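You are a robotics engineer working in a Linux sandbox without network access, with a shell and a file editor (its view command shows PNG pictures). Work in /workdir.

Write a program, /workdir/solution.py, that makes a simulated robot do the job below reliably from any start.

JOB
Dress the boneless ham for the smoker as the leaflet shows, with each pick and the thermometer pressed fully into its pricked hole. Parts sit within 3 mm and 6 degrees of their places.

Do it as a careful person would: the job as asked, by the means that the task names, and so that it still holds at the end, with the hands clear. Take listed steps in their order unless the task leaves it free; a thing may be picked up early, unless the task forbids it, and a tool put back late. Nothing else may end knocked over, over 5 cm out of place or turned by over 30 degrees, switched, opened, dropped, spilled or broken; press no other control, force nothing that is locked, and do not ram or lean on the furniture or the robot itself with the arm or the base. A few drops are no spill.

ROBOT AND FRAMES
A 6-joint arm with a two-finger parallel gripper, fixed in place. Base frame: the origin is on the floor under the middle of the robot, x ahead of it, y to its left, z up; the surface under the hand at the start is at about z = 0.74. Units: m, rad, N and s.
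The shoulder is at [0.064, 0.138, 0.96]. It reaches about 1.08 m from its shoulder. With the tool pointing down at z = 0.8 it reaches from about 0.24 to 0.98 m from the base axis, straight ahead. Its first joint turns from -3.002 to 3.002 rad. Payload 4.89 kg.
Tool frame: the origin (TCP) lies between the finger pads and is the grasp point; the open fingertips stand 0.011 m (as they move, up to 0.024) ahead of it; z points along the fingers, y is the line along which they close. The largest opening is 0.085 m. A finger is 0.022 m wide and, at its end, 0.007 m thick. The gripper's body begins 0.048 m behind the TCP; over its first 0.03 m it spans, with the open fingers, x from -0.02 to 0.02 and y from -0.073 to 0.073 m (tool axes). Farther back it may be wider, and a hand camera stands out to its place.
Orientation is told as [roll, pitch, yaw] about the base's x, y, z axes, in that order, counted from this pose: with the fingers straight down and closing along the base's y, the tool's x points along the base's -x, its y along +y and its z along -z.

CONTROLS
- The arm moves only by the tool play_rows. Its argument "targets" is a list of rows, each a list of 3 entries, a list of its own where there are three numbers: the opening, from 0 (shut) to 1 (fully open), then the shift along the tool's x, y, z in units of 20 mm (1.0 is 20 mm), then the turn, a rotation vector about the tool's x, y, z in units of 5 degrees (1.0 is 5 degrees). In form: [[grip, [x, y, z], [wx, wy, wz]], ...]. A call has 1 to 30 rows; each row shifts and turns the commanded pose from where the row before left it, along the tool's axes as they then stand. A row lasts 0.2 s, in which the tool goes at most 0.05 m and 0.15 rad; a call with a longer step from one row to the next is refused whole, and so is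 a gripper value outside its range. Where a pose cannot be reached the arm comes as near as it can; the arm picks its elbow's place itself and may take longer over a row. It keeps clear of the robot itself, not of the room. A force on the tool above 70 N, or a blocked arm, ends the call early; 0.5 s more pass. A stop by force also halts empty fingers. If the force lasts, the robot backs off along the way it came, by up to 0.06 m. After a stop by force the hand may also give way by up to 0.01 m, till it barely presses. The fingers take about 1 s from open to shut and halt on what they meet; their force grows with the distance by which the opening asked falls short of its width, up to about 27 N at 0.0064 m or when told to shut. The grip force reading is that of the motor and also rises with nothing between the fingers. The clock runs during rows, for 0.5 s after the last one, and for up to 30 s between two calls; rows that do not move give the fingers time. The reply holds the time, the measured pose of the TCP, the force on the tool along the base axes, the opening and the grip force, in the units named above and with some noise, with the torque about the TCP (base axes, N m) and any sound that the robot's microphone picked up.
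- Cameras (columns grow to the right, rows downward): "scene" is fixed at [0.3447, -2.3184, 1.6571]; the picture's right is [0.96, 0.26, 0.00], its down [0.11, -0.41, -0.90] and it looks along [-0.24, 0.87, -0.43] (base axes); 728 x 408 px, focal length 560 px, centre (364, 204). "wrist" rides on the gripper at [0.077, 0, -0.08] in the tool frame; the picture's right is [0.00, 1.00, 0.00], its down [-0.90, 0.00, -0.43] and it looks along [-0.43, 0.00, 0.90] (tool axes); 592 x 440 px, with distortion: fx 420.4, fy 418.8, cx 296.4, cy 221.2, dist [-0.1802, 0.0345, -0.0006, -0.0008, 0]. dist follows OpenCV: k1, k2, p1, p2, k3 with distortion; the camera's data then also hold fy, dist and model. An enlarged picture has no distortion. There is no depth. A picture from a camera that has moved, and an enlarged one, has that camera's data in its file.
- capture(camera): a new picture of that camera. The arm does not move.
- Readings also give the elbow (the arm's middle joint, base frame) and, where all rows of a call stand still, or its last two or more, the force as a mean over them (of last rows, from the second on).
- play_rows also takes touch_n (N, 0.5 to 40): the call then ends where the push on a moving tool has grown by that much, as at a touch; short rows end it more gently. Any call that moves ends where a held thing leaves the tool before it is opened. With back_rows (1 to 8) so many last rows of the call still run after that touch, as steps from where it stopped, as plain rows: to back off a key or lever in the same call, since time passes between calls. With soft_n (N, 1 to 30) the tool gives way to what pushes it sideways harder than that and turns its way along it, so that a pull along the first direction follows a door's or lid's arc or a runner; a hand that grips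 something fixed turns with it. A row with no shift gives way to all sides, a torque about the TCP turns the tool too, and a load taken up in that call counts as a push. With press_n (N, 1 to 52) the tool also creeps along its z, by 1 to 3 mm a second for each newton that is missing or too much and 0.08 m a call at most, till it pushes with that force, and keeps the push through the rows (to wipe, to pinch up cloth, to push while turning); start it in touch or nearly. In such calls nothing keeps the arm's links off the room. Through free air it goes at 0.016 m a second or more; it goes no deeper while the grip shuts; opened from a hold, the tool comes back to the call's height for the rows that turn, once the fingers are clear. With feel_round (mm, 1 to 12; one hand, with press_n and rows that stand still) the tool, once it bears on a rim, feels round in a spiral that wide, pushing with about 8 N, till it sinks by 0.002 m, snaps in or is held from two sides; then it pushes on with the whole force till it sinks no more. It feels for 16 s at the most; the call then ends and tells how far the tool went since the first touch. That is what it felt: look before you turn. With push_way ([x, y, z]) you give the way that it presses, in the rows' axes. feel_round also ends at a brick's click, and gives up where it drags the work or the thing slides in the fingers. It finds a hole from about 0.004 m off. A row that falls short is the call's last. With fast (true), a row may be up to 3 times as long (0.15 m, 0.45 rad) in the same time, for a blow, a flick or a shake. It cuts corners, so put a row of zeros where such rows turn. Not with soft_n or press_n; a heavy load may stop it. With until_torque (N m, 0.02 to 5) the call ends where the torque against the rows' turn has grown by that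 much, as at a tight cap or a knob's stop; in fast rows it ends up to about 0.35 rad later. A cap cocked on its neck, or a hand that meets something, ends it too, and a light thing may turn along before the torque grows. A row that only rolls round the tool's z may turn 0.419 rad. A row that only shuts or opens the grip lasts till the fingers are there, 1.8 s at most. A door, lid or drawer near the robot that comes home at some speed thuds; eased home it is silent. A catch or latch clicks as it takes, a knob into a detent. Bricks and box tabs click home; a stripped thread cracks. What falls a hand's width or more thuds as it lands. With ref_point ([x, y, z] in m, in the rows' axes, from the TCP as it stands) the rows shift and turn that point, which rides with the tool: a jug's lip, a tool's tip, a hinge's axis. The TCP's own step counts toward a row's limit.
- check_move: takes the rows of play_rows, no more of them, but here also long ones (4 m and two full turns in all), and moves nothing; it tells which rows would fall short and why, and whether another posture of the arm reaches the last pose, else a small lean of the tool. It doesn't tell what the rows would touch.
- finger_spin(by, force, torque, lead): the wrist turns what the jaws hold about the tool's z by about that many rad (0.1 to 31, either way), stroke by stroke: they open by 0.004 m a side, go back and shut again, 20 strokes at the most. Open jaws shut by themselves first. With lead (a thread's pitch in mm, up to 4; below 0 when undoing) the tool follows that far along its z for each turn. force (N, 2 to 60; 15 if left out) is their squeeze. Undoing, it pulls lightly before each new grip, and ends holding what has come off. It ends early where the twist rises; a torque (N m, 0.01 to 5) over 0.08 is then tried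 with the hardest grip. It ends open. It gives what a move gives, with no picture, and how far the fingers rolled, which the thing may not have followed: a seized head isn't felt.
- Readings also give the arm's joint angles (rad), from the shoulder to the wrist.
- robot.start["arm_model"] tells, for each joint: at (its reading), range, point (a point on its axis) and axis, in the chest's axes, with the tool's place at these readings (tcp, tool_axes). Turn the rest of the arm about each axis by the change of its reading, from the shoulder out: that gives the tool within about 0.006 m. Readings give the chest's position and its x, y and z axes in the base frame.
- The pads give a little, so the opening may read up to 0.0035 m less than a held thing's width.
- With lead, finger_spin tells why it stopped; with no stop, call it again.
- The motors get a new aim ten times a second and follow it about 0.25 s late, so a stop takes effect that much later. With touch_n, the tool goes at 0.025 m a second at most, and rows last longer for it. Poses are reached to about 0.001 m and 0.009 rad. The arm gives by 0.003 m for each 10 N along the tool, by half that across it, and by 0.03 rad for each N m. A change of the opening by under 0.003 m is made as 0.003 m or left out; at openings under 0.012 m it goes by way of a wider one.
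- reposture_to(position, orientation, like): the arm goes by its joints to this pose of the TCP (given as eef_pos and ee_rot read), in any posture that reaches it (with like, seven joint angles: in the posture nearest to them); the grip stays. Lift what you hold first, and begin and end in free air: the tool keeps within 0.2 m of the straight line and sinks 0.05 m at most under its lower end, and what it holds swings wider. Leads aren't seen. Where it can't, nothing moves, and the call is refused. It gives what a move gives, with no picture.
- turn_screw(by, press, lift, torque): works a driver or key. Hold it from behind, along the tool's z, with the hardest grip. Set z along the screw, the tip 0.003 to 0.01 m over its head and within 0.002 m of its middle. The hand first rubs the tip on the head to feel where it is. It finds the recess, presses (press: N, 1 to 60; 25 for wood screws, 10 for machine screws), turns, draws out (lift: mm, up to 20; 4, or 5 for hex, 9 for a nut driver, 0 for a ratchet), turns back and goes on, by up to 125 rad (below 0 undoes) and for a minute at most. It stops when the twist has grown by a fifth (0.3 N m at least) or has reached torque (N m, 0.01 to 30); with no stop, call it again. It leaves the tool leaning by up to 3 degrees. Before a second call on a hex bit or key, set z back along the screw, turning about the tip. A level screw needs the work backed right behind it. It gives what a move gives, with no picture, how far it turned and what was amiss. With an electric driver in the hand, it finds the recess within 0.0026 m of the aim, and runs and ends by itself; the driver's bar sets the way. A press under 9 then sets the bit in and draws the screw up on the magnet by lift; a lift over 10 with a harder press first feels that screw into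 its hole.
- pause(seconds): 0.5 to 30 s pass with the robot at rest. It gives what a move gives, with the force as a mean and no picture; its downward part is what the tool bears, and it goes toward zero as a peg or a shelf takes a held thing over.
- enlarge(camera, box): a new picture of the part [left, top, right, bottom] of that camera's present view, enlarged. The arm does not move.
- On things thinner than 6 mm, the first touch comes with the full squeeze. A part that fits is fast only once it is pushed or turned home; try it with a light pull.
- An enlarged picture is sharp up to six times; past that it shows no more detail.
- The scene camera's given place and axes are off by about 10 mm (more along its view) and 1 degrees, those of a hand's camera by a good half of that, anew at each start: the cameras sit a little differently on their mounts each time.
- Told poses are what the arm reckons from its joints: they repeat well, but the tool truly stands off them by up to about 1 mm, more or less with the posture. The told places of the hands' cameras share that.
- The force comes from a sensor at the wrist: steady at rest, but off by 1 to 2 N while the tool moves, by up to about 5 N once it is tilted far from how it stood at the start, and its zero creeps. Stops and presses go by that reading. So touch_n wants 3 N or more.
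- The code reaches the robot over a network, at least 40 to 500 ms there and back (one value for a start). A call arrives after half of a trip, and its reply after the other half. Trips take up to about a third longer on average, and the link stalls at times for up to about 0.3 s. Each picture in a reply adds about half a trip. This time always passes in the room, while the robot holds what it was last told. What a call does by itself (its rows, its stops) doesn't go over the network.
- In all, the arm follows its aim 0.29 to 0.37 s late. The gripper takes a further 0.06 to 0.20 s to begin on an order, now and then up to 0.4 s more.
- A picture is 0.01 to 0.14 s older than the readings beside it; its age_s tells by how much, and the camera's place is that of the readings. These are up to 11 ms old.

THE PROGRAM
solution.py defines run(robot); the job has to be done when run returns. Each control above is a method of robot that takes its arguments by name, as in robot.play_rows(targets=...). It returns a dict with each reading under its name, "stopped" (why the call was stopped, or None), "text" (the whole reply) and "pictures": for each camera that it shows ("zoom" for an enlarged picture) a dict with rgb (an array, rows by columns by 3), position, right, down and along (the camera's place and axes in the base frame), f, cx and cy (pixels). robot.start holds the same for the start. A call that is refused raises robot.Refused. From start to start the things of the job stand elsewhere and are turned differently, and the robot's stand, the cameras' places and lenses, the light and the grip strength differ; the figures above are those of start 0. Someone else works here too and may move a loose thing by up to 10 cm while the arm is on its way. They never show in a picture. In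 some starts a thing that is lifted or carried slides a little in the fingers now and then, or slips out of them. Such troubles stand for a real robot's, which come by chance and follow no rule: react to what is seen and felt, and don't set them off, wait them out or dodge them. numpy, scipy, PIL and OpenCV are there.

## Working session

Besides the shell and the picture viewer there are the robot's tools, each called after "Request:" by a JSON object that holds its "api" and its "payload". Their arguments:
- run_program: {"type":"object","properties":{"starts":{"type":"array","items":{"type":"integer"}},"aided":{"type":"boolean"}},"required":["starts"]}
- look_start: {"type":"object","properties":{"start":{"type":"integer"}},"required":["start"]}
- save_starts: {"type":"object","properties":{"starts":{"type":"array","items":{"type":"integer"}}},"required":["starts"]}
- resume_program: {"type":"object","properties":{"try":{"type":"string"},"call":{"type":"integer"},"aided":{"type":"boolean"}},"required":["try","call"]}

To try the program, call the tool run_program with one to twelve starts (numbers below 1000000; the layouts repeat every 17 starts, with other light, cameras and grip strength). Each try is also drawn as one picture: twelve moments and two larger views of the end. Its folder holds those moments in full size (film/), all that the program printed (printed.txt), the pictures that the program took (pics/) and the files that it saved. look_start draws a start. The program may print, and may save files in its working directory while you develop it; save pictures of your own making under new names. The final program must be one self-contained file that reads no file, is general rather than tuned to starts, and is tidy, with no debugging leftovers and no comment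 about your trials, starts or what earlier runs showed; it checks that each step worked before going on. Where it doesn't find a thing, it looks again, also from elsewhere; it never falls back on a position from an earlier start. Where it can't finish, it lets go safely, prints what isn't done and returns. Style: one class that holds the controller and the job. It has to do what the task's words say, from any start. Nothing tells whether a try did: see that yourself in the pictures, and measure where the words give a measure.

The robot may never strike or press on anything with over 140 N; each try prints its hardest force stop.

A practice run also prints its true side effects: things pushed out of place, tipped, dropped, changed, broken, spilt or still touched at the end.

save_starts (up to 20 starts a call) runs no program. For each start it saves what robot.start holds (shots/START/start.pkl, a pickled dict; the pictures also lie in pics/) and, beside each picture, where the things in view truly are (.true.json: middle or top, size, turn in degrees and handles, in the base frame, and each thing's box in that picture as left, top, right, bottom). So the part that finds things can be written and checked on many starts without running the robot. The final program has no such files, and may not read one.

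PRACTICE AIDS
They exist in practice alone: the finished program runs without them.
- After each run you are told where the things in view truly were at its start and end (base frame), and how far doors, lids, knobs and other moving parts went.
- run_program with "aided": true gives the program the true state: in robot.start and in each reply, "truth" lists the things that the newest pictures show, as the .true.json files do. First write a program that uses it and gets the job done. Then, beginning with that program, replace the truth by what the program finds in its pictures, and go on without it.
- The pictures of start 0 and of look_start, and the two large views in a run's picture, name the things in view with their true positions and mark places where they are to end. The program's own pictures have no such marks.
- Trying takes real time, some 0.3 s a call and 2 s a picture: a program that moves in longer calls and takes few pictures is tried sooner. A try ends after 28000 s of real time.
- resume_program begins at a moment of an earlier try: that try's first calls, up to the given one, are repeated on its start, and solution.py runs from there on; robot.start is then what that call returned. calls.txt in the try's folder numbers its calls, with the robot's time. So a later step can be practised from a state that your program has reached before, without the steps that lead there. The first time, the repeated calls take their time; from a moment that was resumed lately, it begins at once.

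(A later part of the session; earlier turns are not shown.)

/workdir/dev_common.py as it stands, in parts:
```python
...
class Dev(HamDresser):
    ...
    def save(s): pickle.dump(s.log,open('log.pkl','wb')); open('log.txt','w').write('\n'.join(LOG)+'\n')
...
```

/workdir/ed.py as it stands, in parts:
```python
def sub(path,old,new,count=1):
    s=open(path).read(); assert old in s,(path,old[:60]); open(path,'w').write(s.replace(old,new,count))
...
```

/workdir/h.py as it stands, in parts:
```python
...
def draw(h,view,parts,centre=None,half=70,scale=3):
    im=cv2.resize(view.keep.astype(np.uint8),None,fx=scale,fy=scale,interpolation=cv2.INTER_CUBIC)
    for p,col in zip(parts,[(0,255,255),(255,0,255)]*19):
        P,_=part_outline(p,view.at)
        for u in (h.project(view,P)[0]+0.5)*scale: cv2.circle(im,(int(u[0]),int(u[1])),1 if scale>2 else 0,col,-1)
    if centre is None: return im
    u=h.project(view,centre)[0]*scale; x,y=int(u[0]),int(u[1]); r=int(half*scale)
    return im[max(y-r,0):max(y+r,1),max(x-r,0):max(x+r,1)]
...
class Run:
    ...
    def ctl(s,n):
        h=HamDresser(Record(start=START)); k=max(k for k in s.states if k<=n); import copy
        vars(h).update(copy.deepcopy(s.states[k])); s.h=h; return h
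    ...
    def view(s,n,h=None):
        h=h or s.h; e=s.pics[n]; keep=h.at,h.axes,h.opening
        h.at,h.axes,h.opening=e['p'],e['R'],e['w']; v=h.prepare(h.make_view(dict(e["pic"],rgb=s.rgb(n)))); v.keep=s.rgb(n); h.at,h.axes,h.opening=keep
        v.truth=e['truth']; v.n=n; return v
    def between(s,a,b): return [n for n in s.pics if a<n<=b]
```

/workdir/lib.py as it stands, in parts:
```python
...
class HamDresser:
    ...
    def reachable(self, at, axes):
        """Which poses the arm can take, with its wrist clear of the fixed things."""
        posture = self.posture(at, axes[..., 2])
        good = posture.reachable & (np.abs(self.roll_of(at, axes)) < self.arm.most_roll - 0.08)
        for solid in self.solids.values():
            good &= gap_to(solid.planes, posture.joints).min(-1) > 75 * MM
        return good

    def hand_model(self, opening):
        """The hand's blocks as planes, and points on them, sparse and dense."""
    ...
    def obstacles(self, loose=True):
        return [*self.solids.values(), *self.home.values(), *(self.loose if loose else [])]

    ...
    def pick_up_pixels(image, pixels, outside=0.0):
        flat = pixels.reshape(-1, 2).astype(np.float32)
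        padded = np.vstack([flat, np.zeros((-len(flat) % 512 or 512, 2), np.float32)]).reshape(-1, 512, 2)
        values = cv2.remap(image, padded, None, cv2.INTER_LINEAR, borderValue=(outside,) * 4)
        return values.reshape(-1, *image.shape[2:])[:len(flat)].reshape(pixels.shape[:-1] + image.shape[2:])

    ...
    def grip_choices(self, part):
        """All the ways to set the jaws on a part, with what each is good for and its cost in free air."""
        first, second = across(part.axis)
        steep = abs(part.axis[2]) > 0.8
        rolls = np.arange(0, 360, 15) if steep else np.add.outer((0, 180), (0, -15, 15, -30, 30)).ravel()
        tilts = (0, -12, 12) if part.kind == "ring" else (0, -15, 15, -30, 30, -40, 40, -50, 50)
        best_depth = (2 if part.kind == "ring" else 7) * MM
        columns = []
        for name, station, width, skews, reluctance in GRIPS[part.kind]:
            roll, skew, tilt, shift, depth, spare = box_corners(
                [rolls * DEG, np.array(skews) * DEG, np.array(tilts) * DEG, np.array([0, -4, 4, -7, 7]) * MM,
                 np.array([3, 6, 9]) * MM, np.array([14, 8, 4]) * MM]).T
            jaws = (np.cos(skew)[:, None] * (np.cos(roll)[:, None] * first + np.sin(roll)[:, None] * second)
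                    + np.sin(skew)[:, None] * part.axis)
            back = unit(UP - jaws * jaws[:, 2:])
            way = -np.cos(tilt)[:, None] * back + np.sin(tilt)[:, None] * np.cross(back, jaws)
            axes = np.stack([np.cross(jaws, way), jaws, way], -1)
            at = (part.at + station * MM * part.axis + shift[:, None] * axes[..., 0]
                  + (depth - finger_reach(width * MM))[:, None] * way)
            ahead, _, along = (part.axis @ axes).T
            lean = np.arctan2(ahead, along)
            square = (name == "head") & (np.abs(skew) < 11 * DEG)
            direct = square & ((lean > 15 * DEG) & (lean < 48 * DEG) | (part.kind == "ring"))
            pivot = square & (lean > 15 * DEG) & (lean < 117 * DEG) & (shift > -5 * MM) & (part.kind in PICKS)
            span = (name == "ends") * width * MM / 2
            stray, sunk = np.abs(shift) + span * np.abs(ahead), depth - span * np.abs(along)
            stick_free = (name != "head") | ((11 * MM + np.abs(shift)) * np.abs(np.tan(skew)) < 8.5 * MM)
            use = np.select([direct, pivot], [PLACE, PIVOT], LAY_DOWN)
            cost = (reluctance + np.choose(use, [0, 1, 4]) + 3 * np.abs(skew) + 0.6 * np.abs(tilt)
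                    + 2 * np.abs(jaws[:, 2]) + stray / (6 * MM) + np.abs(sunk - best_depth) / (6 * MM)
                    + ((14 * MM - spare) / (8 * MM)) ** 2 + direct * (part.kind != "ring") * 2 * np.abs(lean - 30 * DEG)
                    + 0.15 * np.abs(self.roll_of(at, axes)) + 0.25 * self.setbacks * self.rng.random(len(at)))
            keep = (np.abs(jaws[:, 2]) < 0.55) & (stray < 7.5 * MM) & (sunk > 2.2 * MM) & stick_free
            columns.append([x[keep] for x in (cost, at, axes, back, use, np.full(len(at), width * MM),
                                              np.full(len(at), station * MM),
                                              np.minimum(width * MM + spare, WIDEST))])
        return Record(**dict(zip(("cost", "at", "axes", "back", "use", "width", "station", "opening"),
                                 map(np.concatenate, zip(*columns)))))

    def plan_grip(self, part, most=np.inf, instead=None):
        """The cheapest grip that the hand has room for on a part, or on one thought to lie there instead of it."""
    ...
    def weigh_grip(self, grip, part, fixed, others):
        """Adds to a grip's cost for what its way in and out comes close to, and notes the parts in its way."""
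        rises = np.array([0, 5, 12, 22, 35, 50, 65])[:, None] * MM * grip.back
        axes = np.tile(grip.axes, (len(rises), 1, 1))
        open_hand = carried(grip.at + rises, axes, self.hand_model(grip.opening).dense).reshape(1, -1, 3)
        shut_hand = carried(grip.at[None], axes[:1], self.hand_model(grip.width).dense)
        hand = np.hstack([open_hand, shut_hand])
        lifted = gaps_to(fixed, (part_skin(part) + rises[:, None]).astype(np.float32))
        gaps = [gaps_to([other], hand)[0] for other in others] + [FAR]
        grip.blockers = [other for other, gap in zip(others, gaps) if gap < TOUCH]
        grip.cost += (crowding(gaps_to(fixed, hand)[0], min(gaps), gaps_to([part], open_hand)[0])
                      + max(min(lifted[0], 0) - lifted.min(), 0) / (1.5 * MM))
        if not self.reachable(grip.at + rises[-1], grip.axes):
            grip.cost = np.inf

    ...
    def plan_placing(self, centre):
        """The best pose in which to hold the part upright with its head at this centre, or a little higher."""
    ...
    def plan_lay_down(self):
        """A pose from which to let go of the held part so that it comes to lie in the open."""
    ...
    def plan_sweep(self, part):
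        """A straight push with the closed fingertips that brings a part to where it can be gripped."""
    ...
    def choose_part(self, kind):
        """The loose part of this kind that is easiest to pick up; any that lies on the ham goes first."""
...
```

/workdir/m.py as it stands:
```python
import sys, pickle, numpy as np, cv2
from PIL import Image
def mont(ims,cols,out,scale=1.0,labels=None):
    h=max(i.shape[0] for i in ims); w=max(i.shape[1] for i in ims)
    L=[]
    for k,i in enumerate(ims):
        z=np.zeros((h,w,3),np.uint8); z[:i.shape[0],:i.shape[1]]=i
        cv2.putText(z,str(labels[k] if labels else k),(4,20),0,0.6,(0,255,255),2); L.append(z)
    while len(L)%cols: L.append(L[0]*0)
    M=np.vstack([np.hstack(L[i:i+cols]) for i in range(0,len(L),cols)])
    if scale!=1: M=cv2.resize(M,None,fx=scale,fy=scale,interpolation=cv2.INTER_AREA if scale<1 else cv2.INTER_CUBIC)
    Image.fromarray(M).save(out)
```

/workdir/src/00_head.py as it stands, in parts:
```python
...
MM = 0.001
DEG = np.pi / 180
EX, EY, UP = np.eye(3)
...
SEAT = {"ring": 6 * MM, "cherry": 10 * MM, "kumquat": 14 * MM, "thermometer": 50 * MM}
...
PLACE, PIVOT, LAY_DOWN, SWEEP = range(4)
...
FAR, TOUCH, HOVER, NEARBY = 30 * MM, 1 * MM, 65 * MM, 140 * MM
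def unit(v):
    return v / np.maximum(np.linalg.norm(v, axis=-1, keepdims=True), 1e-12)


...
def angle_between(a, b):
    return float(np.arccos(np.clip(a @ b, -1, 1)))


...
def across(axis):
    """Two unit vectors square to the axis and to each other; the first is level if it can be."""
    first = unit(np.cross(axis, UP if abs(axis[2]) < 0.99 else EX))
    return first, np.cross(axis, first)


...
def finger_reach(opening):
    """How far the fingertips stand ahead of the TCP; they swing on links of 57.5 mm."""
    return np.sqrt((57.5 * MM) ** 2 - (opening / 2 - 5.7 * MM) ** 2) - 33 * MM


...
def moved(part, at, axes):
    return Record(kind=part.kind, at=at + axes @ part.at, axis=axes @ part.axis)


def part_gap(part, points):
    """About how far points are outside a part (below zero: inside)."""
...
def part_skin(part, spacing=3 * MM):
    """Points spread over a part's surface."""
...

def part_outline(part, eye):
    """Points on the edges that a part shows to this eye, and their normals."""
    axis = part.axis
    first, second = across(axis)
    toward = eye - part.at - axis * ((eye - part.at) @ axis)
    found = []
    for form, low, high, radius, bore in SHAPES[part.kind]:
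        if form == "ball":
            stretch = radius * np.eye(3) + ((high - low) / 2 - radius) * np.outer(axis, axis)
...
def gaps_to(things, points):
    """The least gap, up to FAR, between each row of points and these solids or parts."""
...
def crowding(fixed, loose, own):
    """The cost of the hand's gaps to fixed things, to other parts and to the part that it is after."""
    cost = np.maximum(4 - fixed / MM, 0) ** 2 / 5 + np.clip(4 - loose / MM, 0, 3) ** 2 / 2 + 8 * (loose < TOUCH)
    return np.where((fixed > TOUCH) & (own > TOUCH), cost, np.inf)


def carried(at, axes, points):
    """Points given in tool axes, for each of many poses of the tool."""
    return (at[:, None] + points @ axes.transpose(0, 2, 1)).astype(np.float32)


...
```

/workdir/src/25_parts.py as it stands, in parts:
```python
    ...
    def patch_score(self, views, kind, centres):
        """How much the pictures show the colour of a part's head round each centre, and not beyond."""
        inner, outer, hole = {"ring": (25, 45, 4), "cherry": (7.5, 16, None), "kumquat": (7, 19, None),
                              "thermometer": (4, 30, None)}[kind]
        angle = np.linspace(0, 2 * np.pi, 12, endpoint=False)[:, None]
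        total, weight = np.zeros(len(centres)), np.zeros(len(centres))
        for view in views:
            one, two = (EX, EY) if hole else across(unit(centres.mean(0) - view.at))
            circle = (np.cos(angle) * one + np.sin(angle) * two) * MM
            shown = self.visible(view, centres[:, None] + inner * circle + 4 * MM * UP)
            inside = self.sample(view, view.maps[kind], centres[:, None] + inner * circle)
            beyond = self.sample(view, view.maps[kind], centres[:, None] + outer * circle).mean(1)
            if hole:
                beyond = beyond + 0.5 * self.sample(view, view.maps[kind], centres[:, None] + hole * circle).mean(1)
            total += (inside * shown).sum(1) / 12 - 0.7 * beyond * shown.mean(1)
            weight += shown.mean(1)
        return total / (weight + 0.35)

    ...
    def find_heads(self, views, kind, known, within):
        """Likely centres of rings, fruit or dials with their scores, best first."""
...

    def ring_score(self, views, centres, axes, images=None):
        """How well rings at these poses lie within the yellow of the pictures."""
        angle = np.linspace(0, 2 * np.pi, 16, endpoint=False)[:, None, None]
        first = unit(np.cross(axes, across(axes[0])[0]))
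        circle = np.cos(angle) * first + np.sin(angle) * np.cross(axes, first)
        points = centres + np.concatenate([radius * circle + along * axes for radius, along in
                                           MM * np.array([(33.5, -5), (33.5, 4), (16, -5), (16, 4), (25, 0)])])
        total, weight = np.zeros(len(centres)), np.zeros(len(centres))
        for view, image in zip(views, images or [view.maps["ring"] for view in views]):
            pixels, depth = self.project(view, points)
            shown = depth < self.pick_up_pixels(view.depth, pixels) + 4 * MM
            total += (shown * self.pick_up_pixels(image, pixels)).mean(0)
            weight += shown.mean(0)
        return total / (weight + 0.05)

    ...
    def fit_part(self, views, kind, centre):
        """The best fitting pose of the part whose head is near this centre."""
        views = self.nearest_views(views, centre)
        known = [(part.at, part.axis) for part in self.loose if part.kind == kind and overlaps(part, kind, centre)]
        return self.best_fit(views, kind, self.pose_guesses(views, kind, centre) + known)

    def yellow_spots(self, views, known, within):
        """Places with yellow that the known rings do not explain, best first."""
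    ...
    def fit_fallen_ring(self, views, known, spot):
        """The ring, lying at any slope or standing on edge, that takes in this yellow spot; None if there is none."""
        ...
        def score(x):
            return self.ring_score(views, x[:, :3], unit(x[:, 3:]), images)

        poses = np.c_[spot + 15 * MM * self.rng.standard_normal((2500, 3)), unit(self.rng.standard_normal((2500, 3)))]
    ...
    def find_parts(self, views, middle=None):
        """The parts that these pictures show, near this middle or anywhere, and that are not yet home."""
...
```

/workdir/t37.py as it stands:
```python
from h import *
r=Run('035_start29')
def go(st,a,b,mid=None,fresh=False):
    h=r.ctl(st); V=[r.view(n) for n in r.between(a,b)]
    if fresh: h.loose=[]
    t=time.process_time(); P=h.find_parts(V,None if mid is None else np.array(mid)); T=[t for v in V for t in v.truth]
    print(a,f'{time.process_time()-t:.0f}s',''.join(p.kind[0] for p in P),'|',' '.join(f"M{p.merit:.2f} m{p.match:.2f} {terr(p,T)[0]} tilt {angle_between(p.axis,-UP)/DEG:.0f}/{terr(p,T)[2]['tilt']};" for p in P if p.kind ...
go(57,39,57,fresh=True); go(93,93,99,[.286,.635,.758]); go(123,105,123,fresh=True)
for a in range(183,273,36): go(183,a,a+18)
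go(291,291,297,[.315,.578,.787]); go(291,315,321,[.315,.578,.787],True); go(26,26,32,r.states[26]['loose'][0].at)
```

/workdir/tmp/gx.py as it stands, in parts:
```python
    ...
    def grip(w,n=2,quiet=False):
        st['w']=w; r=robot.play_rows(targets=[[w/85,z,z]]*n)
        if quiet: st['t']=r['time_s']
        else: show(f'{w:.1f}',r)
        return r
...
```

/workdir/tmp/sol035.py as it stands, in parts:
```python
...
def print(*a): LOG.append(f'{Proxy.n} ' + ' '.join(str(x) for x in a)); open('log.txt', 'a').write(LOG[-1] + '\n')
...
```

```bash
cd /workdir; cat src/30_look.py; cat src/10_move.py
```

```text
    # ---------------------------------------------------------------- looking round

    def picture(self):
        """A picture from the hand's camera; further moves count from the pose that it gives."""
        view = self.make_view(self.robot.capture(camera="wrist")["pictures"]["wrist"])
        self.aim, self.aim_axes = self.at, self.axes
        if self.wood is not None:
            self.aim, self.aim_axes = view.tool_at, view.tool_axes
            self.prepare(view)
        return view

    def look(self, target, offset, roll=None):
        """A picture of a point from this offset, or from the nearest side that the arm can get to."""
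        roll = np.clip(self.roll_of(self.aim, self.aim_axes), -2, 2) if roll is None else roll
        spins = turn(np.arange(0, 360, 10)[:, None] * DEG * UP)
        easier = self.ease(target + offset) + 0.3 * UP
        for pull in np.arange(0, 0.4, 0.025):
            eye = target + offset + pull * easier
            along = unit(target - eye)
            axes = np.array([*across(along), along]).T @ spins @ LENS_AXES.T
            at = eye - axes @ LENS
            cost = 3 * np.arccos(-axes[:, 2, 2]) ** 2 + np.abs(self.roll_of(at, axes) - roll)
            for best in np.argsort(cost):
                pose = at[best:best + 1], axes[best:best + 1]
                if self.reachable(at[best] + [[0, 0, 0], [0, 0, 0.03]], axes[best]).all() and self.clearance(*pose)[0] > 28 * MM:
                    self.travel(at[best], axes[best])
                    return self.picture()
        raise Trouble("there is no place to look from")

    def search_ham(self):
        """Looks down along arcs round the arm's foot, from the start outward, till the ham shows."""
        start = bearing(self.at - self.arm.pivot)
        for far, turned in itertools.product((0.6, 0.75, 0.45), np.array([0, 30, -30, 60, -60, 90, -90]) * DEG):
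            if not turned or -30 * DEG < start + turned < 80 * DEG:
                spot = np.r_[(self.arm.pivot + far * heading(start + turned))[:2], TABLE_HEIGHT]
                view = self.look(spot, 0.53 * UP, roll=0)
                if self.find_ham(view):
                    return view
        raise Trouble("the ham is not to be seen")

    def on_board(self, x, y, z=0.0):
        return self.placed(self.board, np.array([[x, y, z]]))[0]

    def find_work_place(self):
        """Finds the ham, calibrates the camera on it, and finds the board, the leaflet and the parts."""
        views = [self.search_ham()]
        self.table = TABLE_HEIGHT
        self.board = np.r_[self.ham.at[:2], self.ham.yaw]
        self.leaflet = np.r_[self.on_board(0, 0.17)[:2], self.ham.yaw]
        self.model_fixed_things()
        axes = turn(UP * self.ham.yaw)
        for attempt in range(3):
            for offset, roll in [((0, 0.03, 0.24), 0), ((0.07, -0.03, 0.23), -1.5), ((-0.07, -0.03, 0.23), 1.5),
                                 ((0, -0.16, 0.2), 0)]:
                views.append(self.look(self.ham.at, axes @ offset + 0.03 * attempt * UP, roll))
            wide = self.survey_views(attempt)
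            views += wide
            if self.calibrate(views):
                for view in views:
                    self.place_view(view)
                if self.find_board(wide) > 0.3:
                    break
        else:
            raise Trouble("the ham's holes and the racks can't be made out")
        self.find_leaflet(wide)
        self.model_fixed_things()
        self.find_wood(wide)
        self.loose = self.find_parts([self.prepare(view) for view in views[1:]])

    def survey_views(self, variant):
        """Pictures that cover the board and the table round it; each variant has them from other places."""
        shift, lean = (0.07 * heading(self.board[2] + k * variant) * min(variant, 1) for k in (2.4, 4.0))
        views = []
        for x, y, from_x, from_y in [(-0.3, -0.07, 0, -0.03), (-0.3, 0.07, -0.03, 0.03), (0.1, 0.07, 0.05, 0.02),
                                     (0.2275, 0.06, 0, 0.04), (0.42, 0.05, 0.02, 0), (0.42, -0.1, 0.03, -0.02),
                                     (0.2275, -0.09, 0, -0.04), (0.05, -0.12, 0.05, -0.06)]:
            offset = turn(UP * self.board[2]) @ [from_x, from_y, 0.42]
            views.append(self.look(self.on_board(x, y) + shift, offset + lean, roll=0))
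        return views

    def survey(self):
        self.surveys += 1
        self.loose = self.find_parts(self.survey_views(self.surveys))

    def close_views(self, part, count):
        """Pictures of a part from sides that lie well apart and that nothing fixed hides it from."""
        skin = part_skin(part, 6 * MM)
        ways = heading(*box_corners([self.board[2] + np.arange(0, 360, 30) * DEG, np.array([-80, -68, -56]) * DEG]).T)
        middle = (part.at + part_tip(part)) / 2
        worth = []
        for eye in middle + 0.24 * ways:
            rays = (skin - eye).astype(np.float32)
            hidden = np.min([ray_entry(solid.planes, eye, rays) for solid in self.solids.values()], 0) < 0.985
            far = np.linalg.norm((eye - self.arm.pivot)[:2])
            worth.append(1 - hidden.mean() - 2 * max(abs(far - 0.55) - 0.17, 0))
        worth = np.array(worth) + 0.03 * self.rng.random(len(ways))
        views = []
        for _ in range(count):
            views.append(self.look(middle, 0.24 * ways[worth.argmax()]))
            worth -= 0.7 * np.maximum(1 - np.linalg.norm(ways - unit(views[-1].at - middle), axis=1) / 0.75, 0)
        return views

    def examine(self, part):
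        """Looks closely at a loose part and its neighbours; gives the part as it now lies, and the pictures."""
        views = self.close_views(part, 3)
        found = self.find_parts(views, part.at)
        unseen = [other for other in self.loose if np.linalg.norm(other.at - part.at) > 0.03
                  and not any(clashing(other, new) for new in found)
                  and (np.linalg.norm(other.at - part.at) > NEARBY or self.may_be_there(views, other))]
        self.loose = []
        for kind, holes in STEPS:
            self.loose += [other for other in found + unseen if other.kind == kind][:len(self.missing(kind, holes))]
        same = [new for new in found if new.kind == part.kind]
        if not same:
            raise Trouble(f"the {part.kind} is no longer there")
        return self.rested(min(same, key=lambda new: np.linalg.norm(new.at - part.at))), views

    def rested(self, part):
        """A nearly level ring that seems sunk into its support is taken to lie flat on it."""
        solids = list(self.solids.values())
        if part.kind == "ring" and abs(part.axis[2]) > 0.975 and gaps_to(solids, part_skin(part)[None])[0] < -1.5 * MM:
            above = part.at + 15 * MM * UP
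            drop = min(ray_entry(solid.planes, above, -UP[None])[0] for solid in solids)
            if drop < 24 * MM:
                part.at, part.axis = above + (SEAT["ring"] - drop) * UP, -UP
        return part

    def may_be_there(self, views, part):
        """False where the pictures show a part's place well, and it is empty."""
        showing = [view for view in views if self.visible(view, part_skin(part, 8 * MM)).mean() > 0.6]
        return len(showing) < 2 or self.refit(showing, part, 1.5 * MM, 3 * DEG).match > 0.25

    def seen_near(self, view, part, shifts, turns):
        """The part where one picture shows it, after about these shifts and turns at most."""
        freedom = np.array([np.r_[shift, 0, 0, 0] for shift in shifts] + [np.r_[0, 0, 0, spin] for spin in turns])
        return self.search_edges([view], part, freedom)

    def see_held(self, give):
        """The held part as a new picture shows it, in tool axes, with how well it matches.

        One picture tells little of distance, so the part is taken to have slid along the given line, if at all.
        """
        view = self.picture()
        part, jaws = moved(self.held, view.tool_at, view.tool_axes), view.tool_axes[:, 1]
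        sight, lean = unit(part.at - view.at), (8 if part.kind in PICKS else 3) * DEG
        firm = unit(np.cross(jaws, view.tool_axes @ give))
        found = self.seen_near(view, part, [3 * MM * np.cross(sight, jaws), 0.7 * MM * jaws, 0.7 * MM * sight],
                               [lean * jaws, 0.6 * lean * np.cross(jaws, part.axis)])
        found.at = found.at - sight * ((found.at - part.at) @ firm) / (sight @ firm)
        fit = self.fit_edges([view], found, MM, 2 * MM, firm, jaws)
        return moved(fit, -view.tool_at @ view.tool_axes, view.tool_axes.T), found.match

    def find_released(self, part, hole):
        """Where the part just let go at this hole has come to rest."""
        view = self.picture()
        seat = self.holes[hole] + SEAT[part.kind] * UP
        ahead = unit((seat - view.at) * [1, 1, 0])
        aside, half = np.cross(UP, ahead), (part.at[2] - seat[2]) / 2 * UP
        if part.kind == "ring":
            found = self.seen_near(view, Record(kind="ring", at=seat, axis=-UP), [2 * MM * ahead, 2 * MM * aside], [])
        else:
            found = self.seen_near(view, Record(kind=part.kind, at=seat + half, axis=-UP),
                                   [half, MM * aside, 0.3 * MM * ahead], [DEG * ahead, DEG * aside])
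        fit = self.fit_edges([view], found, MM, 2 * MM, UP if part.kind == "ring" else ahead)
        if found.match > 0.3 and self.hole_reached(fit, [hole]) is not None:
            self.loose.append(fit)
            return fit
        self.loose.append(part)
        return self.examine(part)[0]

    def inspect(self):
        """Checks in two pictures that all that was placed is still so; what is not counts as loose again."""
        self.asked = WIDEST
        views = [self.look(self.ham.at, turn(UP * self.ham.yaw) @ [x, -0.04, 0.25]) for x in (-0.09, 0.09)]
        for (kind, hole), part in list(self.home.items()):
            fit = self.refit(views, part, MM, 2 * DEG)
            off = fit.at - self.holes[hole] - SEAT[kind] * UP
            most = (2.5 if kind == "ring" else 4.5) * MM
            if fit.match > 0.25 and np.linalg.norm(off[:2]) < most and abs(off[2]) < 3.5 * MM:
                continue
            self.doubted.append((kind, hole))
            if self.doubted.count((kind, hole)) > 2:
                print(f"The {kind} at hole {hole} still looks out of place.")
            else:
                del self.home[kind, hole]
                self.loose.append(part)

    def __init__(self, robot):
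        self.robot = robot
        self.rng = np.random.default_rng(0)
        self.snaps = 0
        self.read(robot.start)
        self.learn_arm(robot.start)
        self.aim, self.aim_axes, self.asked = self.at, self.axes, WIDEST
        self.mount, self.told_shift, self.lens_axes = np.zeros(6), np.zeros(3), np.eye(3)
        self.wood = None
        self.hands = {}
        self.solids = {}
        self.loose = []
        self.home = {}
        self.doubted = []
        self.held = None
        self.tries = self.setbacks = self.surveys = 0

    # ---------------------------------------------------------------- the arm and the hand

    def read(self, reply):
        self.at = np.array(reply["eef_pos"], float)
        self.axes = Rotation.from_euler("xyz", reply["ee_rot"]).as_matrix() @ TOOL_DOWN
        self.force = np.array(reply["ft_force"], float)
        self.opening = reply["grip_width"]
        self.squeeze = reply["finger_force"]
        self.stopped = reply["stopped"]
        self.snaps += "snap" in reply["text"]

    def learn_arm(self, start):
        """Takes the arm's link lengths and joint ranges from its model."""
        model = start["arm_model"]
        point, axis = np.array(model["point"]), np.array(model["axis"])
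        upper, fore = np.linalg.norm(np.cross(point[[3, 4]] - point[[1, 3]], axis[1]), axis=1)
        self.arm = Record(pivot=np.array(start["chest position"]) + point[0] @ np.array(start["chest axes"]),
                          offset=(point[5] - point[0]) @ axis[1], upper=upper, fore=fore,
                          wrist=abs((point[6] - point[5]) @ axis[5]), tool=(model["tcp"] - point[5]) @ axis[6],
                          most_roll=model["range"][6][1], most_bend=model["range"][3][1])

    def posture(self, at, way):
        """Where the arm's joints stand with the TCP at this place and the fingers pointing this way."""
        arm = self.arm
        wrist = at - arm.tool * way
        flat = wrist - arm.pivot
        radius = np.hypot(flat[..., 0], flat[..., 1])
        pan = np.arctan2(flat[..., 1], flat[..., 0]) - np.arcsin(np.minimum(arm.offset / radius, 1))
        ahead, side = heading(pan), heading(pan + np.pi / 2)
        link = unit(np.cross(way, side))
        knuckle = wrist - arm.wrist * link
        out, high = ((knuckle - arm.pivot) * ahead).sum(-1), (knuckle - arm.pivot)[..., 2]
        span = np.hypot(out, high)
        bend = np.arccos(np.clip((span ** 2 - arm.upper ** 2 - arm.fore ** 2) / (2 * arm.upper * arm.fore), -1, 1))
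        lift = np.arctan2(high, out) + np.arctan2(arm.fore * np.sin(bend), arm.upper + arm.fore * np.cos(bend))
        elbow, cuff = arm.pivot + arm.upper * heading(pan, -lift), knuckle - arm.offset * side
        within_range = (radius > arm.offset + 0.08) & (out > 0.05) & (bend > 0.4) & (bend < arm.most_bend - 0.15)
        clear_of_mast = np.maximum(pan - 0.42, 0) * (lift - np.pi / 2 - 0.18) < 0.025
        wrist_open = (way * side).sum(-1) > -0.8
        return Record(joints=np.stack([wrist, knuckle, (knuckle + cuff) / 2, cuff, (3 * cuff + elbow) / 4], -2),
                      link=link, reachable=within_range & clear_of_mast & wrist_open)

    def roll_of(self, at, axes):
        """The angle of the arm's last joint at these poses."""
        link = self.posture(at, axes[..., 2]).link
        return np.arctan2((link * axes[..., 1]).sum(-1), -(link * axes[..., 0]).sum(-1))

    def reachable(self, at, axes):
        """Which poses the arm can take, with its wrist clear of the fixed things."""
        posture = self.posture(at, axes[..., 2])
        good = posture.reachable & (np.abs(self.roll_of(at, axes)) < self.arm.most_roll - 0.08)
        for solid in self.solids.values():
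            good &= gap_to(solid.planes, posture.joints).min(-1) > 75 * MM
        return good

    def hand_model(self, opening):
        """The hand's blocks as planes, and points on them, sparse and dense."""
        key = round(opening / MM)
        if key not in self.hands:
            blocks = hand_blocks(key * MM)
            spacings = np.array([3] * 4 + [6] * 2 + [8] * 3 + [14, 9, 9, 9]) * MM
            sparse, dense = (np.vstack([block_skin(block, scale * spacing) for block, spacing in zip(blocks, spacings)])
                             for scale in (4, 1))
            self.hands[key] = Record(planes=[hull_planes(block) for block in blocks], sparse=sparse, dense=dense)
        return self.hands[key]

    def obstacles(self, loose=True):
        return [*self.solids.values(), *self.home.values(), *(self.loose if loose else [])]

    def clearance(self, at, axes, opening=None):
        """The least gap at each pose between anything known and the hand, as it is or empty at this opening."""
        skin = self.hand_model(max(self.opening, self.asked) if opening is None else opening).dense
        if self.held and opening is None:
            skin = np.vstack([skin, part_skin(self.held)])
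        return gaps_to(self.obstacles(), carried(at, axes, skin))

    def play(self, places, axes, **options):
        """Takes the tool through these poses, one a row; tells whether it got to the end."""
        for first in range(0, len(places), 30):
            rows = []
            for at, now in zip(places[first:first + 30], axes[first:first + 30]):
                spin = Rotation.from_matrix(self.aim_axes.T @ now).as_rotvec()
                rows.append([float(self.asked / WIDEST), ((at - self.aim) @ self.aim_axes / (20 * MM)).tolist(),
                             (spin / (5 * DEG)).tolist()])
                self.aim, self.aim_axes = at, now
            self.read(self.robot.play_rows(targets=rows, **options))
            if self.stopped or np.linalg.norm(self.at - self.aim) > 3 * MM + 0.4 * MM * np.linalg.norm(self.force):
                self.aim, self.aim_axes = self.at, self.axes
                return False
        return True

    def settle(self):
        """Comes to rest in free air, and counts further moves from where the tool then is."""
        self.read(self.robot.pause(seconds=0.5))
        self.aim, self.aim_axes = self.at, self.axes

    def line(self, at, axes=None, step=20 * MM):
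        """Poses on a straight line from the present aim."""
        spin = np.zeros(3) if axes is None else Rotation.from_matrix(self.aim_axes.T @ axes).as_rotvec()
        count = int(max(np.linalg.norm(at - self.aim) / step, np.linalg.norm(spin) / 0.1)) + 1
        shares = np.arange(1, count + 1)[:, None] / count
        return self.aim + shares * (at - self.aim), self.aim_axes @ turn(shares * spin)

    def move(self, at, axes=None, step=20 * MM):
        """A straight move that is not meant to meet anything."""
        self.move_along(*self.line(at, axes, step))

    def feel(self, at, axes=None, force=6.0, step=5 * MM):
        """A slow straight move that ends at a touch; tells whether it met nothing."""
        return self.play(*self.line(at, axes, step), touch_n=force)

    def lift(self, way=UP, height=HOVER):
        """Draws the hand straight back, slowly at first."""
        rises = np.r_[2, 5, 9, 15, 24:height / MM - 5:12, height / MM][:, None] * MM
        self.move_along(self.aim + rises * way, np.tile(self.aim_axes, (len(rises), 1, 1)))

    def move_along(self, places, axes):
        """Follows these poses and comes to rest; where it is stopped, it backs off the way it came."""
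        way = [(self.aim, self.aim_axes), *zip(places, axes)]
        if self.play([*places, places[-1], places[-1]], [*axes, axes[-1], axes[-1]]):
            return
        if self.stopped or np.linalg.norm(self.at - places[-1]) > 15 * MM:
            trouble = Trouble(self.stopped or "the arm fell short")
            got_to = np.argmin([np.linalg.norm(at - self.at) + 0.1 * np.linalg.norm(now - self.axes) for at, now in way])
            self.play(*self.line(*way[max(got_to - 3, 0)]))
            raise trouble

        self.asked = float(np.clip(opening, 0, WIDEST))
        for _ in range(3):
            if self.play([self.aim] * 2, [self.aim_axes] * 2):
                return

    def swing(self, start, end):
        """Poses on an arc round the arm's foot, with the last joint turning within its range."""
        flat = np.array([start[0], end[0]]) - self.arm.pivot
        ends = np.c_[np.hypot(flat[:, 0], flat[:, 1]), np.arctan2(flat[:, 1], flat[:, 0]), flat[:, 2],
                     [self.roll_of(*start), self.roll_of(*end)], [start[1][:, 2], end[1][:, 2]]]

        def poses(shares):
            values = ends[0] + shares[:, None] * (ends[1] - ends[0])
            at = self.arm.pivot + values[:, :1] * heading(values[:, 1]) + values[:, 2:3] * UP
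            way = unit(values[:, 4:])
            link = self.posture(at, way).link
            x = -np.cos(values[:, 3:4]) * link - np.sin(values[:, 3:4]) * np.cross(way, link)
            return at, np.stack([x, np.cross(way, x), way], -1)

        fine = np.linspace(0, 1, 60)
        at, axes = poses(fine)
        spins = Rotation.from_matrix(axes[:-1].transpose(0, 2, 1) @ axes[1:]).magnitude()
        rows = np.r_[0, np.cumsum(np.maximum(np.linalg.norm(np.diff(at, axis=0), axis=1) / 0.045, spins / 0.135) + 1e-6)]
        return poses(np.interp(np.linspace(0, rows[-1], int(rows[-1]) + 2)[1:], rows, fine))

    def ease(self, at):
        """The level direction in which the arm gets to this place more easily."""
        outward = (at - self.arm.pivot) * [1, 1, 0]
        return unit(outward) * np.sign(0.55 - np.linalg.norm(outward))

    def route(self, at, axes, rise, pull):
        """Poses that lead up, round and down to a pose, drawn into easier reach; with no rise, directly there."""
        stops = [(self.aim, self.aim_axes), (at, axes)]
        if rise is not None:
            top = max(self.aim[2], at[2]) + rise
            stops[1:1] = [(np.r_[place[:2], top] + pull * self.ease(place), now) for place, now in stops]
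        legs = []
        for start, end in zip(stops, stops[1:]):
            if np.linalg.norm(end[0] - start[0]) > MM or end[1] is not start[1]:
                legs += [self.swing(start, end), (end[0][None], end[1][None])]
        return [np.concatenate(x) for x in zip(*legs or [(at[None], axes[None])])]

    def travel(self, at, axes):
        """Goes to a pose in free air, on as high a way as it takes to stay clear."""
        wanted = self.clearance(np.array([self.aim, at]), np.array([self.aim_axes, axes])).min() - 2 * MM
        ways = [(rise, pull) for pull in (0, 0.08, 0.18) for rise in (0, 0.03, 0.06, 0.1, 0.15, 0.2)]
        routes = []
        for way in [(None, 0)] * bool(wanted > 25 * MM) + ways:
            places, turns = self.route(at, axes, *way)
            strained = np.flatnonzero(~self.reachable(places, turns))
            if len(strained) and (strained[-1] > 2 or self.reachable(self.aim, self.aim_axes)):
                continue
            between = (places + np.vstack([self.aim, places[:-1]])) / 2
            gap = min(self.clearance(places, turns).min(), self.clearance(between, turns).min())
            if gap >= min(wanted, 5 * MM):
                routes.append((gap, places, turns))
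            if gap >= wanted:
                break
        if not routes:
            raise Trouble("there is no clear way for the arm")
        self.move_along(*max(routes, key=lambda route: route[0])[1:])
```

```bash
cd /workdir; export OMP_NUM_THREADS=1; cat > t38.py <<'E'
from h import *
r=Run('035_start29')
h=r.ctl(93); V=[r.view(n) for n in r.between(93,99)]
for t in V[0].truth:
    if 'ring' in t['name']: print(t)
print([(p.kind,p.at*1000) for p in h.loose if p.kind=='ring'], h.home.keys())
c=np.array([.313,.606,.768])
ims=[cv2.resize(draw(h,v,[],c,110,2),(440,440)) for v in V]
Image.fromarray(np.hstack(ims)).save('tmp/a.png')
E
python t38.py
```

```text
{'name': 'pineapple ring', 'centre': [0.285, 0.636, 0.758], 'size': [0.068, 0.07, 0.012], 'yaw': -28.0, 'tilt': 0, 'foot_top_z': [0.752, 0.764]}
{'name': 'pineapple ring', 'centre': [0.453, 0.43, 0.848], 'size': [0.068, 0.07, 0.012], 'yaw': 150.0, 'tilt': 0, 'foot_top_z': [0.842, 0.854]}
{'name': 'pineapple ring', 'centre': [0.393, 0.489, 0.848], 'size': [0.068, 0.07, 0.012], 'yaw': 69.0, 'tilt': 0, 'foot_top_z': [0.842, 0.854]}
{'name': 'pineapple ring', 'centre': [0.313, 0.606, 0.768], 'size': [0.068, 0.07, 0.012], 'yaw': -67.0, 'tilt': 163, 'foot_top_z': [0.749, 0.786]}
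[('ring', array([284.8, 635.7, 757.5]))] dict_keys([('ring', 1), ('ring', 2)])
```

View /workdir/tmp/a.png

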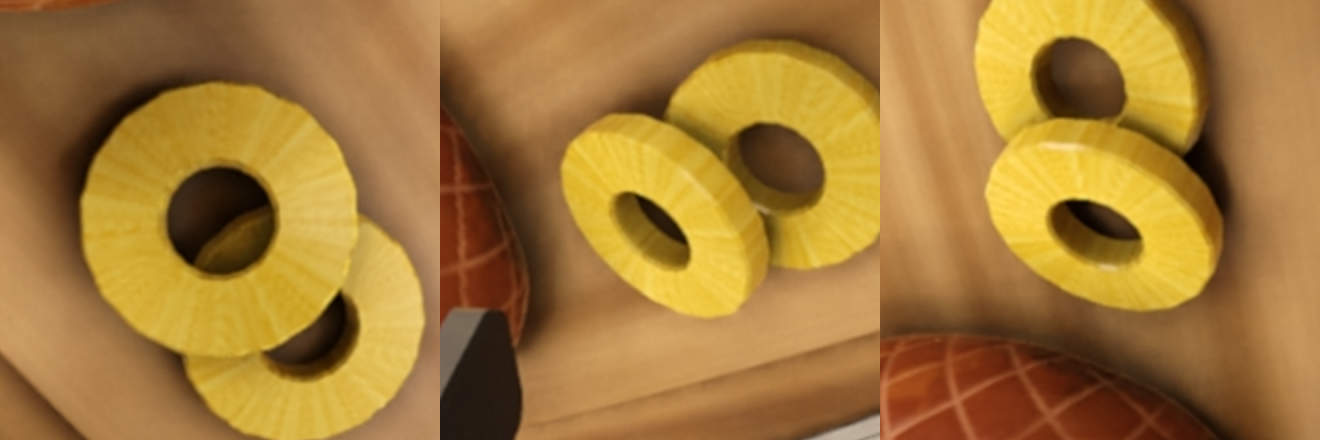

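```bash
cd /workdir; export OMP_NUM_THREADS=1; cat > t38.py <<'E'
from h import *
r=Run('035_start29')
h=r.ctl(93); V=[r.view(n) for n in r.between(93,99)]
T=V[0].truth; mid=np.array([.286,.635,.758])
within=lambda c: np.linalg.norm(c-mid,axis=-1)<NEARBY
known=list(h.home.values())
hs=h.find_heads(V,'ring',known,within); print(hs)
fits=[]
for at,s in hs:
    p=h.fit_part(V,'ring',at); fits.append(p); print('fit',p.at*1000,p.axis*10,p.merit,p.match)
for spot in h.yellow_spots(V,known+fits[:1],within):
    p=h.fit_fallen_ring(V,known+fits[:1],spot); print('spot',spot*1000, p and (p.at*1000,p.axis*10,p.merit,p.match, part_gap(fits[0],part_skin(p,6*MM)).min()*1000))
E
python t38.py
```

```text
[(array([0.3, 0.6, 0.8]), 0.7691156686241947)]
fit [284.6 635.5 758.3] [  0.4  -0.2 -10. ] 1.318231976899526 0.4187674148588746
spot [335.9 601.4 756. ] (array([322.8, 596.7, 738.2]), array([ 7.9, -3.2, -5.2]), np.float64(0.7300083089519191), 0.18748921155929565, np.float64(12.914216303571049))
```

```bash
cd /workdir; export OMP_NUM_THREADS=1; cat src/20_see.py | sed -n 1,75p; cat ed.py
```

```text
    # ---------------------------------------------------------------- pictures

    def make_view(self, picture):
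        view = Record(rgb=picture["rgb"].astype(np.float32), told_at=np.array(picture["position"]),
                      told_axes=Rotation.from_matrix(
                          np.array([picture[k] for k in ("right", "down", "along")]).T).as_matrix(),
                      focal=np.array([picture["f"], picture.get("fy", picture["f"])]),
                      centre=np.array([picture["cx"], picture["cy"]]) - 0.5,
                      dist=np.array(picture.get("dist", np.zeros(5))),
                      read_at=self.at, read_axes=self.axes, opening=self.opening, depth=None)
        self.place_view(view)
        return view

    def place_view(self, view):
        """Works out where the camera and the tool truly were for a picture."""
        told_at = view.told_at - self.told_shift
        view.at = told_at + view.told_axes @ self.mount[:3]
        view.axes = view.told_axes @ turn(self.mount[3:])
        view.tool_axes = view.told_axes @ self.lens_axes.T
        view.tool_at = told_at - view.tool_axes @ LENS

    @staticmethod
    def project(view, points):
        local = (points - view.at) @ view.axes
        depth = np.maximum(local[..., 2], 1e-3)
        x, y = np.clip(local[..., 0] / depth, -1.5, 1.5), np.clip(local[..., 1] / depth, -1.5, 1.5)
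        k1, k2, p1, p2, _ = view.dist
        r2 = x * x + y * y
        gain = 1 + r2 * (k1 + k2 * r2)
        bent = np.stack([x * gain + 2 * p1 * x * y + p2 * (r2 + 2 * x * x),
                         y * gain + 2 * p2 * x * y + p1 * (r2 + 2 * y * y)], -1)
        return bent * view.focal + view.centre, depth

    @staticmethod
    def rays(view, pixels):
        """Rays through pixels, scaled to a depth of one."""
        lens = np.array([[view.focal[0], 0, view.centre[0]], [0, view.focal[1], view.centre[1]], [0, 0, 1]])
        flat = cv2.undistortPointsIter(np.array(pixels, float).reshape(-1, 1, 2), lens, view.dist,
                                       None, None, (3, 15, 1e-6)).reshape(-1, 2)
        return np.c_[flat, np.ones(len(flat))] @ view.axes.T

    def on_level(self, view, pixels, height):
        rays = self.rays(view, pixels)
        return view.at + rays * ((height - view.at[2]) / np.minimum(rays[:, 2], -0.05))[:, None]

    @staticmethod
    def pick_up_pixels(image, pixels, outside=0.0):
        flat = pixels.reshape(-1, 2).astype(np.float32)
        padded = np.vstack([flat, np.zeros((-len(flat) % 512 or 512, 2), np.float32)]).reshape(-1, 512, 2)
        values = cv2.remap(image, padded, None, cv2.INTER_LINEAR, borderValue=(outside,) * 4)
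        return values.reshape(-1, *image.shape[2:])[:len(flat)].reshape(pixels.shape[:-1] + image.shape[2:])

    def sample(self, view, image, points):
        return self.pick_up_pixels(image, self.project(view, points)[0])

    def visible(self, view, points):
        """Which points are in the picture and hidden by neither the hand nor the fixed things."""
        pixels, depth = self.project(view, points)
        return depth < self.pick_up_pixels(view.depth, pixels) + 4 * MM

    def find_wood(self, views):
        """Takes the tint of the board, against which all colours are judged."""
        spots = self.placed(self.board, box_corners([np.r_[-0.37:-0.15:0.01, 0.29:0.37:0.01], np.r_[-0.14:0.14:0.01], (0.012,)]))
        colours = np.vstack([self.sample(view, view.rgb, spots) for view in views])
        logs = np.log(colours[colours[:, 0] > 0.7 * np.median(colours[colours[:, 0] > 0, 0])] + 5)
        self.wood = np.median(logs[:, 1:] - logs[:, :1], 0)

    def prepare(self, view):
        """Adds the expected depth and the colour maps, taken against the colour of the wood."""
        rows, columns = view.rgb.shape[:2]
        grid = np.stack(np.meshgrid(np.arange(columns // 3) * 3 + 1, np.arange(rows // 3) * 3 + 1), -1)
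        rays = self.rays(view, grid).astype(np.float32)
        local, eye = rays @ view.tool_axes.astype(np.float32), (view.at - view.tool_at) @ view.tool_axes
        hand = np.min([ray_entry(p, eye, local) for p in self.hand_model(view.opening).planes[:9]], 0)
def sub(path,old,new,count=1):
    s=open(path).read(); assert old in s,(path,old[:60]); open(path,'w').write(s.replace(old,new,count))
def between(path,a,b,new):
    s=open(path).read(); i=s.index(a); j=s.index(b,i) if b else len(s); open(path,'w').write(s[:i]+new+s[j:])
H,M,S,P,L,N,J,D='src/00_head.py','src/10_move.py','src/20_see.py','src/25_parts.py','src/30_look.py','src/40_plan.py','src/50_job.py','dev.py'
```

```bash
cd /workdir; export OMP_NUM_THREADS=1; cat > e1.py <<'E'
from ed import *
between(P,'    def ring_score(','        total, weight','''    def ring_score(self, views, centres, axes, images=None):
        """How well rings at these poses lie within the yellow of the pictures."""
        points = ring_points(centres, axes)
''')
sub(P,'''            total += (shown * self.pick_up_pixels(image, pixels)).mean(0)
            weight += shown.mean(0)''','''            total += (shown * self.pick_up_pixels(image, pixels)).mean(1)
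            weight += shown.mean(1)''')
sub(P,'''            return self.ring_score(views, x[:, :3], unit(x[:, 3:]), images)
''','''            pose = x[:, :3], unit(x[:, 3:])
            gap = gaps_to([*self.solids.values(), *known], ring_points(*pose).astype(np.float32))
            return self.ring_score(views, *pose, images) - 0.02 * np.maximum(np.abs(gap) / MM - 2, 0)
''')
sub(H,'''def part_outline(part, eye):''','''def ring_points(centres, axes):
    """Points just inside the edges of rings at these poses, a row for each."""
    angle = np.linspace(0, 2 * np.pi, 16, endpoint=False)[:, None]
    first = unit(np.cross(axes, across(axes[0])[0]))[:, None]
    circle = np.cos(angle) * first + np.sin(angle) * np.cross(axes[:, None], first)
    return centres[:, None] + np.hstack([radius * circle + along * axes[:, None] for radius, along in
                                         MM * np.array([(33.5, -5), (33.5, 4), (16, -5), (16, 4), (25, 0)])])


def part_outline(part, eye):''')
E
python e1.py; python t38.py; python t37.py
```

```text
[(array([0.3, 0.6, 0.8]), 0.7691156686241947)]
fit [284.6 635.5 758.3] [  0.4  -0.2 -10. ] 1.318231976899526 0.4187674148588746
spot [335.9 601.4 756. ] (array([313. , 606. , 767.5]), array([-2. ,  2. , -9.6]), np.float64(1.5971917882228575), 0.557218378240412, np.float64(0.15302108044587537))
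39 26s rrrrcccckkkkt | M2.18 m0.63 [-0.4 -0.  -0.8] tilt 2/0; M2.15 m0.62 [-0.3 -0.6 -0.2] tilt 1/0; M1.66 m0.42 [-0.2 -0.3 -0.4] tilt 0/0; M1.46 m0.59 [-0.1  0.2 -0.6] tilt 16/163;
93 2s rr | M1.70 m0.42 [-0.4 -0.5  0.3] tilt 2/0; M1.60 m0.56 [-0.  -0.  -0.5] tilt 16/163;
105 31s rrcccckkkkt | M1.72 m0.56 [-0.5 -0.3 -0.5] tilt 2/0; M1.39 m0.51 [-0.3 -0.1  0.3] tilt 89/90;
183 28s rcccckkkkt | M1.38 m0.47 [ 0.5 -1.1 -0.8] tilt 90/90;
219 26s rcccckkkkt | M1.46 m0.52 [ 0.1 -0.6 -0.8] tilt 90/90;
255 30s rcccckkkkt | M1.37 m0.46 [ 0.3 -1.  -0.9] tilt 90/90;
291 6s r | M1.53 m0.53 [-0.2  0.2 -0.8] tilt 89/90;
315 6s r | M1.44 m0.49 [ 0.1 -0.4 -1.1] tilt 90/90;
26 4s rrr | M2.07 m0.58 [-0.2 -0.4 -0.7] tilt 1/0; M1.85 m0.50 [-0.9 -0.6  0.2] tilt 2/0; M1.75 m0.63 [-0.4 -0.4 -0.4] tilt 1/0;
```

```bash
cd /workdir; export OMP_NUM_THREADS=1; cat > e1.py <<'E'
from ed import *
sub(N,'''        tilts = (0, -12, 12) if part.kind == "ring" else (0, -15, 15, -30, 30, -40, 40, -50, 50)
        best_depth = (2 if part.kind == "ring" else 7) * MM
''','''        ring = part.kind == "ring"
        tilts = (0, -12, 12) if ring and abs(part.axis[2]) > 0.99 else (0, -15, 15, -30, 30, -40, 40, -50, 50)
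        best_depth = (2 if ring else 7) * MM
''')
sub(N,'''            direct = square & ((lean > 15 * DEG) & (lean < 48 * DEG) | (part.kind == "ring"))
''','''            direct = np.abs(ahead) < 0.35 if ring else square & (lean > 15 * DEG) & (lean < 48 * DEG)
            askew = 1.5 * np.abs(ahead) if ring else 2 * direct * np.abs(lean - 30 * DEG)
''')
sub(N,'''((14 * MM - spare) / (8 * MM)) ** 2 + direct * (part.kind != "ring") * 2 * np.abs(lean - 30 * DEG)
''','''((14 * MM - spare) / (8 * MM)) ** 2 + askew
''')
between(N,'''        lifted = gaps_to(fixed, (part_skin''','''        if not self.reachable(grip.at + rises''','''        rising = (part_skin(part) + rises[:, None]).astype(np.float32)

        def scrape(things):
            gaps = gaps_to(things, rising)
            return max(min(gaps[0], 0) - gaps.min(), 0)

        gaps = [0.0 if scrape([other]) > 3 * MM else gaps_to([other], hand)[0] for other in others] + [FAR]
        grip.blockers = [other for other, gap in zip(others, gaps) if gap < TOUCH]
        grip.cost += (crowding(gaps_to(fixed, hand)[0], min(gaps), gaps_to([part], open_hand)[0])
                      + scrape(fixed) / (1.5 * MM))
''')
E
python e1.py
cat > t39.py <<'E'
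from h import *
r=Run('035_start29')
def go(st,a,b,mid=None,fresh=False):
    h=r.ctl(st); V=[r.view(n) for n in r.between(a,b)]
    if fresh: h.loose=[]
    P=h.find_parts(V,None if mid is None else np.array(mid))
    h.loose=P+[p for p in h.loose if p.kind!='ring' and not fresh]; h.held=None
    for p in P:
        if p.kind!='ring': continue
        t=time.process_time(); g=h.plan_grip(p)
        print(a,p.at*1000,p.axis*10, g and (round(g.cost,2),g.use,len(g.blockers),'ahead %.2f'%(p.axis@g.axes[:,0]),'tilt %.0f'%(angle_between(g.axes[:,2],-UP)/DEG),g.opening),'%.1fs'%(time.process_time()-t))
        if g:
            h.held=moved(p,-g.at@g.axes,g.axes.T); h.opening=0.066; h.asked=0.0625; keep=h.loose; h.loose=[o for o in keep if o is not p]
            t=time.process_time()
            if g.use==LAY_DOWN:
                at,ax=h.plan_lay_down(); l=moved(h.held,at,ax); print('   lay',l.at*1000,l.axis*10,'%.1fs'%(time.process_time()-t))
            else:
                c=h.holes[4]+SEAT['ring']*UP; at,ax=h.plan_placing(c); print('   place',(moved(h.held,at,ax).at-c)*1000)
            h.held=None; h.loose=keep
    print('chosen',h.choose_part('ring').at*1000)
go(93,93,99,[.286,.635,.758]); go(291,291,297,[.315,.578,.787]); go(26,26,32,r.states[26]['loose'][0].at)
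E
python t39.py
```

```text
93 [284.6 635.5 758.3] [  0.4  -0.2 -10. ] (np.float64(13.1), np.int64(0), 1, 'ahead -0.04', 'tilt 0', np.float64(0.0835)) 16.8s
   place [0. 0. 2.]
93 [313.  606.  767.5] [-2.   2.  -9.6] (np.float64(0.61), np.int64(0), 0, 'ahead 0.02', 'tilt 15', np.float64(0.0835)) 0.2s
   place [0. 0. 2.]
chosen [313.  606.  767.5]
291 [314.8 578.2 786.2] [ 8.2  5.7 -0.1] None 0.1s
chosen [314.8 578.2 786.2]
26 [163.8 717.6 757.3] [ -0.    0.2 -10. ] (np.float64(0.87), np.int64(0), 0, 'ahead -0.02', 'tilt 0', np.float64(0.0835)) 0.6s
   place [0. 0. 2.]
26 [285.1 634.4 758.2] [  0.3   0.  -10. ] (np.float64(0.54), np.int64(0), 0, 'ahead -0.03', 'tilt 0', np.float64(0.0835)) 0.3s
   place [0. 0. 2.]
26 [ 84.6 638.6 757.6] [  0.2   0.1 -10. ] (np.float64(0.33), np.int64(0), 0, 'ahead -0.01', 'tilt 1', np.float64(0.0835)) 0.1s
   place [0. 0. 2.]
chosen [285.1 634.4 758.2]
```

```bash
cd /workdir; export OMP_NUM_THREADS=1; cat > t39.py <<'E'
from h import *
r=Run('035_start29')
h=r.ctl(291); V=[r.view(n) for n in r.between(291,297)]
P=h.find_parts(V,np.array([.315,.578,.787])); p=P[0]; h.loose=P+[q for q in h.loose if q.kind!='ring']; h.held=None
print(h.ham.at, {k:round(1000*float(gaps_to([s],part_skin(p)[None])[0]),1) for k,s in h.solids.items()})
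c=h.grip_choices(p); fixed=h.obstacles(loose=False)
tips = np.stack([np.stack([x + 0 * c.width, side * (c.opening / 2 + out), finger_reach(c.opening)], -1) for x in (-11 * MM, 11 * MM) for side in (1, -1) for out in (0, 6.8 * MM)], 1)
g=gaps_to(fixed, carried(c.at, c.axes, tips)); print(len(g),(g>MM).sum(),g.max(), h.reachable(c.at,c.axes).sum())
ok=(g>MM)&h.reachable(c.at,c.axes)
best=[]
for i in np.flatnonzero(ok):
    skin=carried(c.at[i:i+1],c.axes[i:i+1],h.hand_model(c.opening[i]).sparse)
    best.append((gaps_to(fixed,skin)[0]*1000,gaps_to([p],skin)[0]*1000,c.cost[i],angle_between(c.axes[i][:,2],-UP)/DEG))
best=np.array(best); print(best[np.argsort(-best[:,0])[:8]])
t=time.process_time(); s=h.plan_sweep(p); print(s and (s.cost,s.start*1000,s.end*1000,s.pushed.at*1000),time.process_time()-t)
Image.fromarray(np.hstack([cv2.resize(draw(h,v,[p],p.at,130,2),(440,440)) for v in V])).save('tmp/a.png')
E
python t39.py
```

```text
[0.4 0.4 0.8] {'table': 11.7, 'ham': 0.7, 'leaflet': 30.0, 'stand': 30.0, 'board': -0.3, 'inner rack': 30.0, 'outer rack': 30.0, 'block': 30.0, 'end wall': 30.0, 'back wall': 30.0, 'shelf': 30.0}
4050 404 0.007865794 3405
[[-30.7   2.5  10.   48.4]
 [-30.7   2.5   9.9  48.4]
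 [-33.2   2.6  10.   48.4]
 [-33.2   2.6  10.4  48.4]
 [-34.4   2.5   8.9  15. ]
 [-34.4   2.5  10.6  15. ]
 [-34.8   2.5  11.1  15. ]
 [-34.8   2.5   9.5  15. ]]
None 13.494558674999999
```

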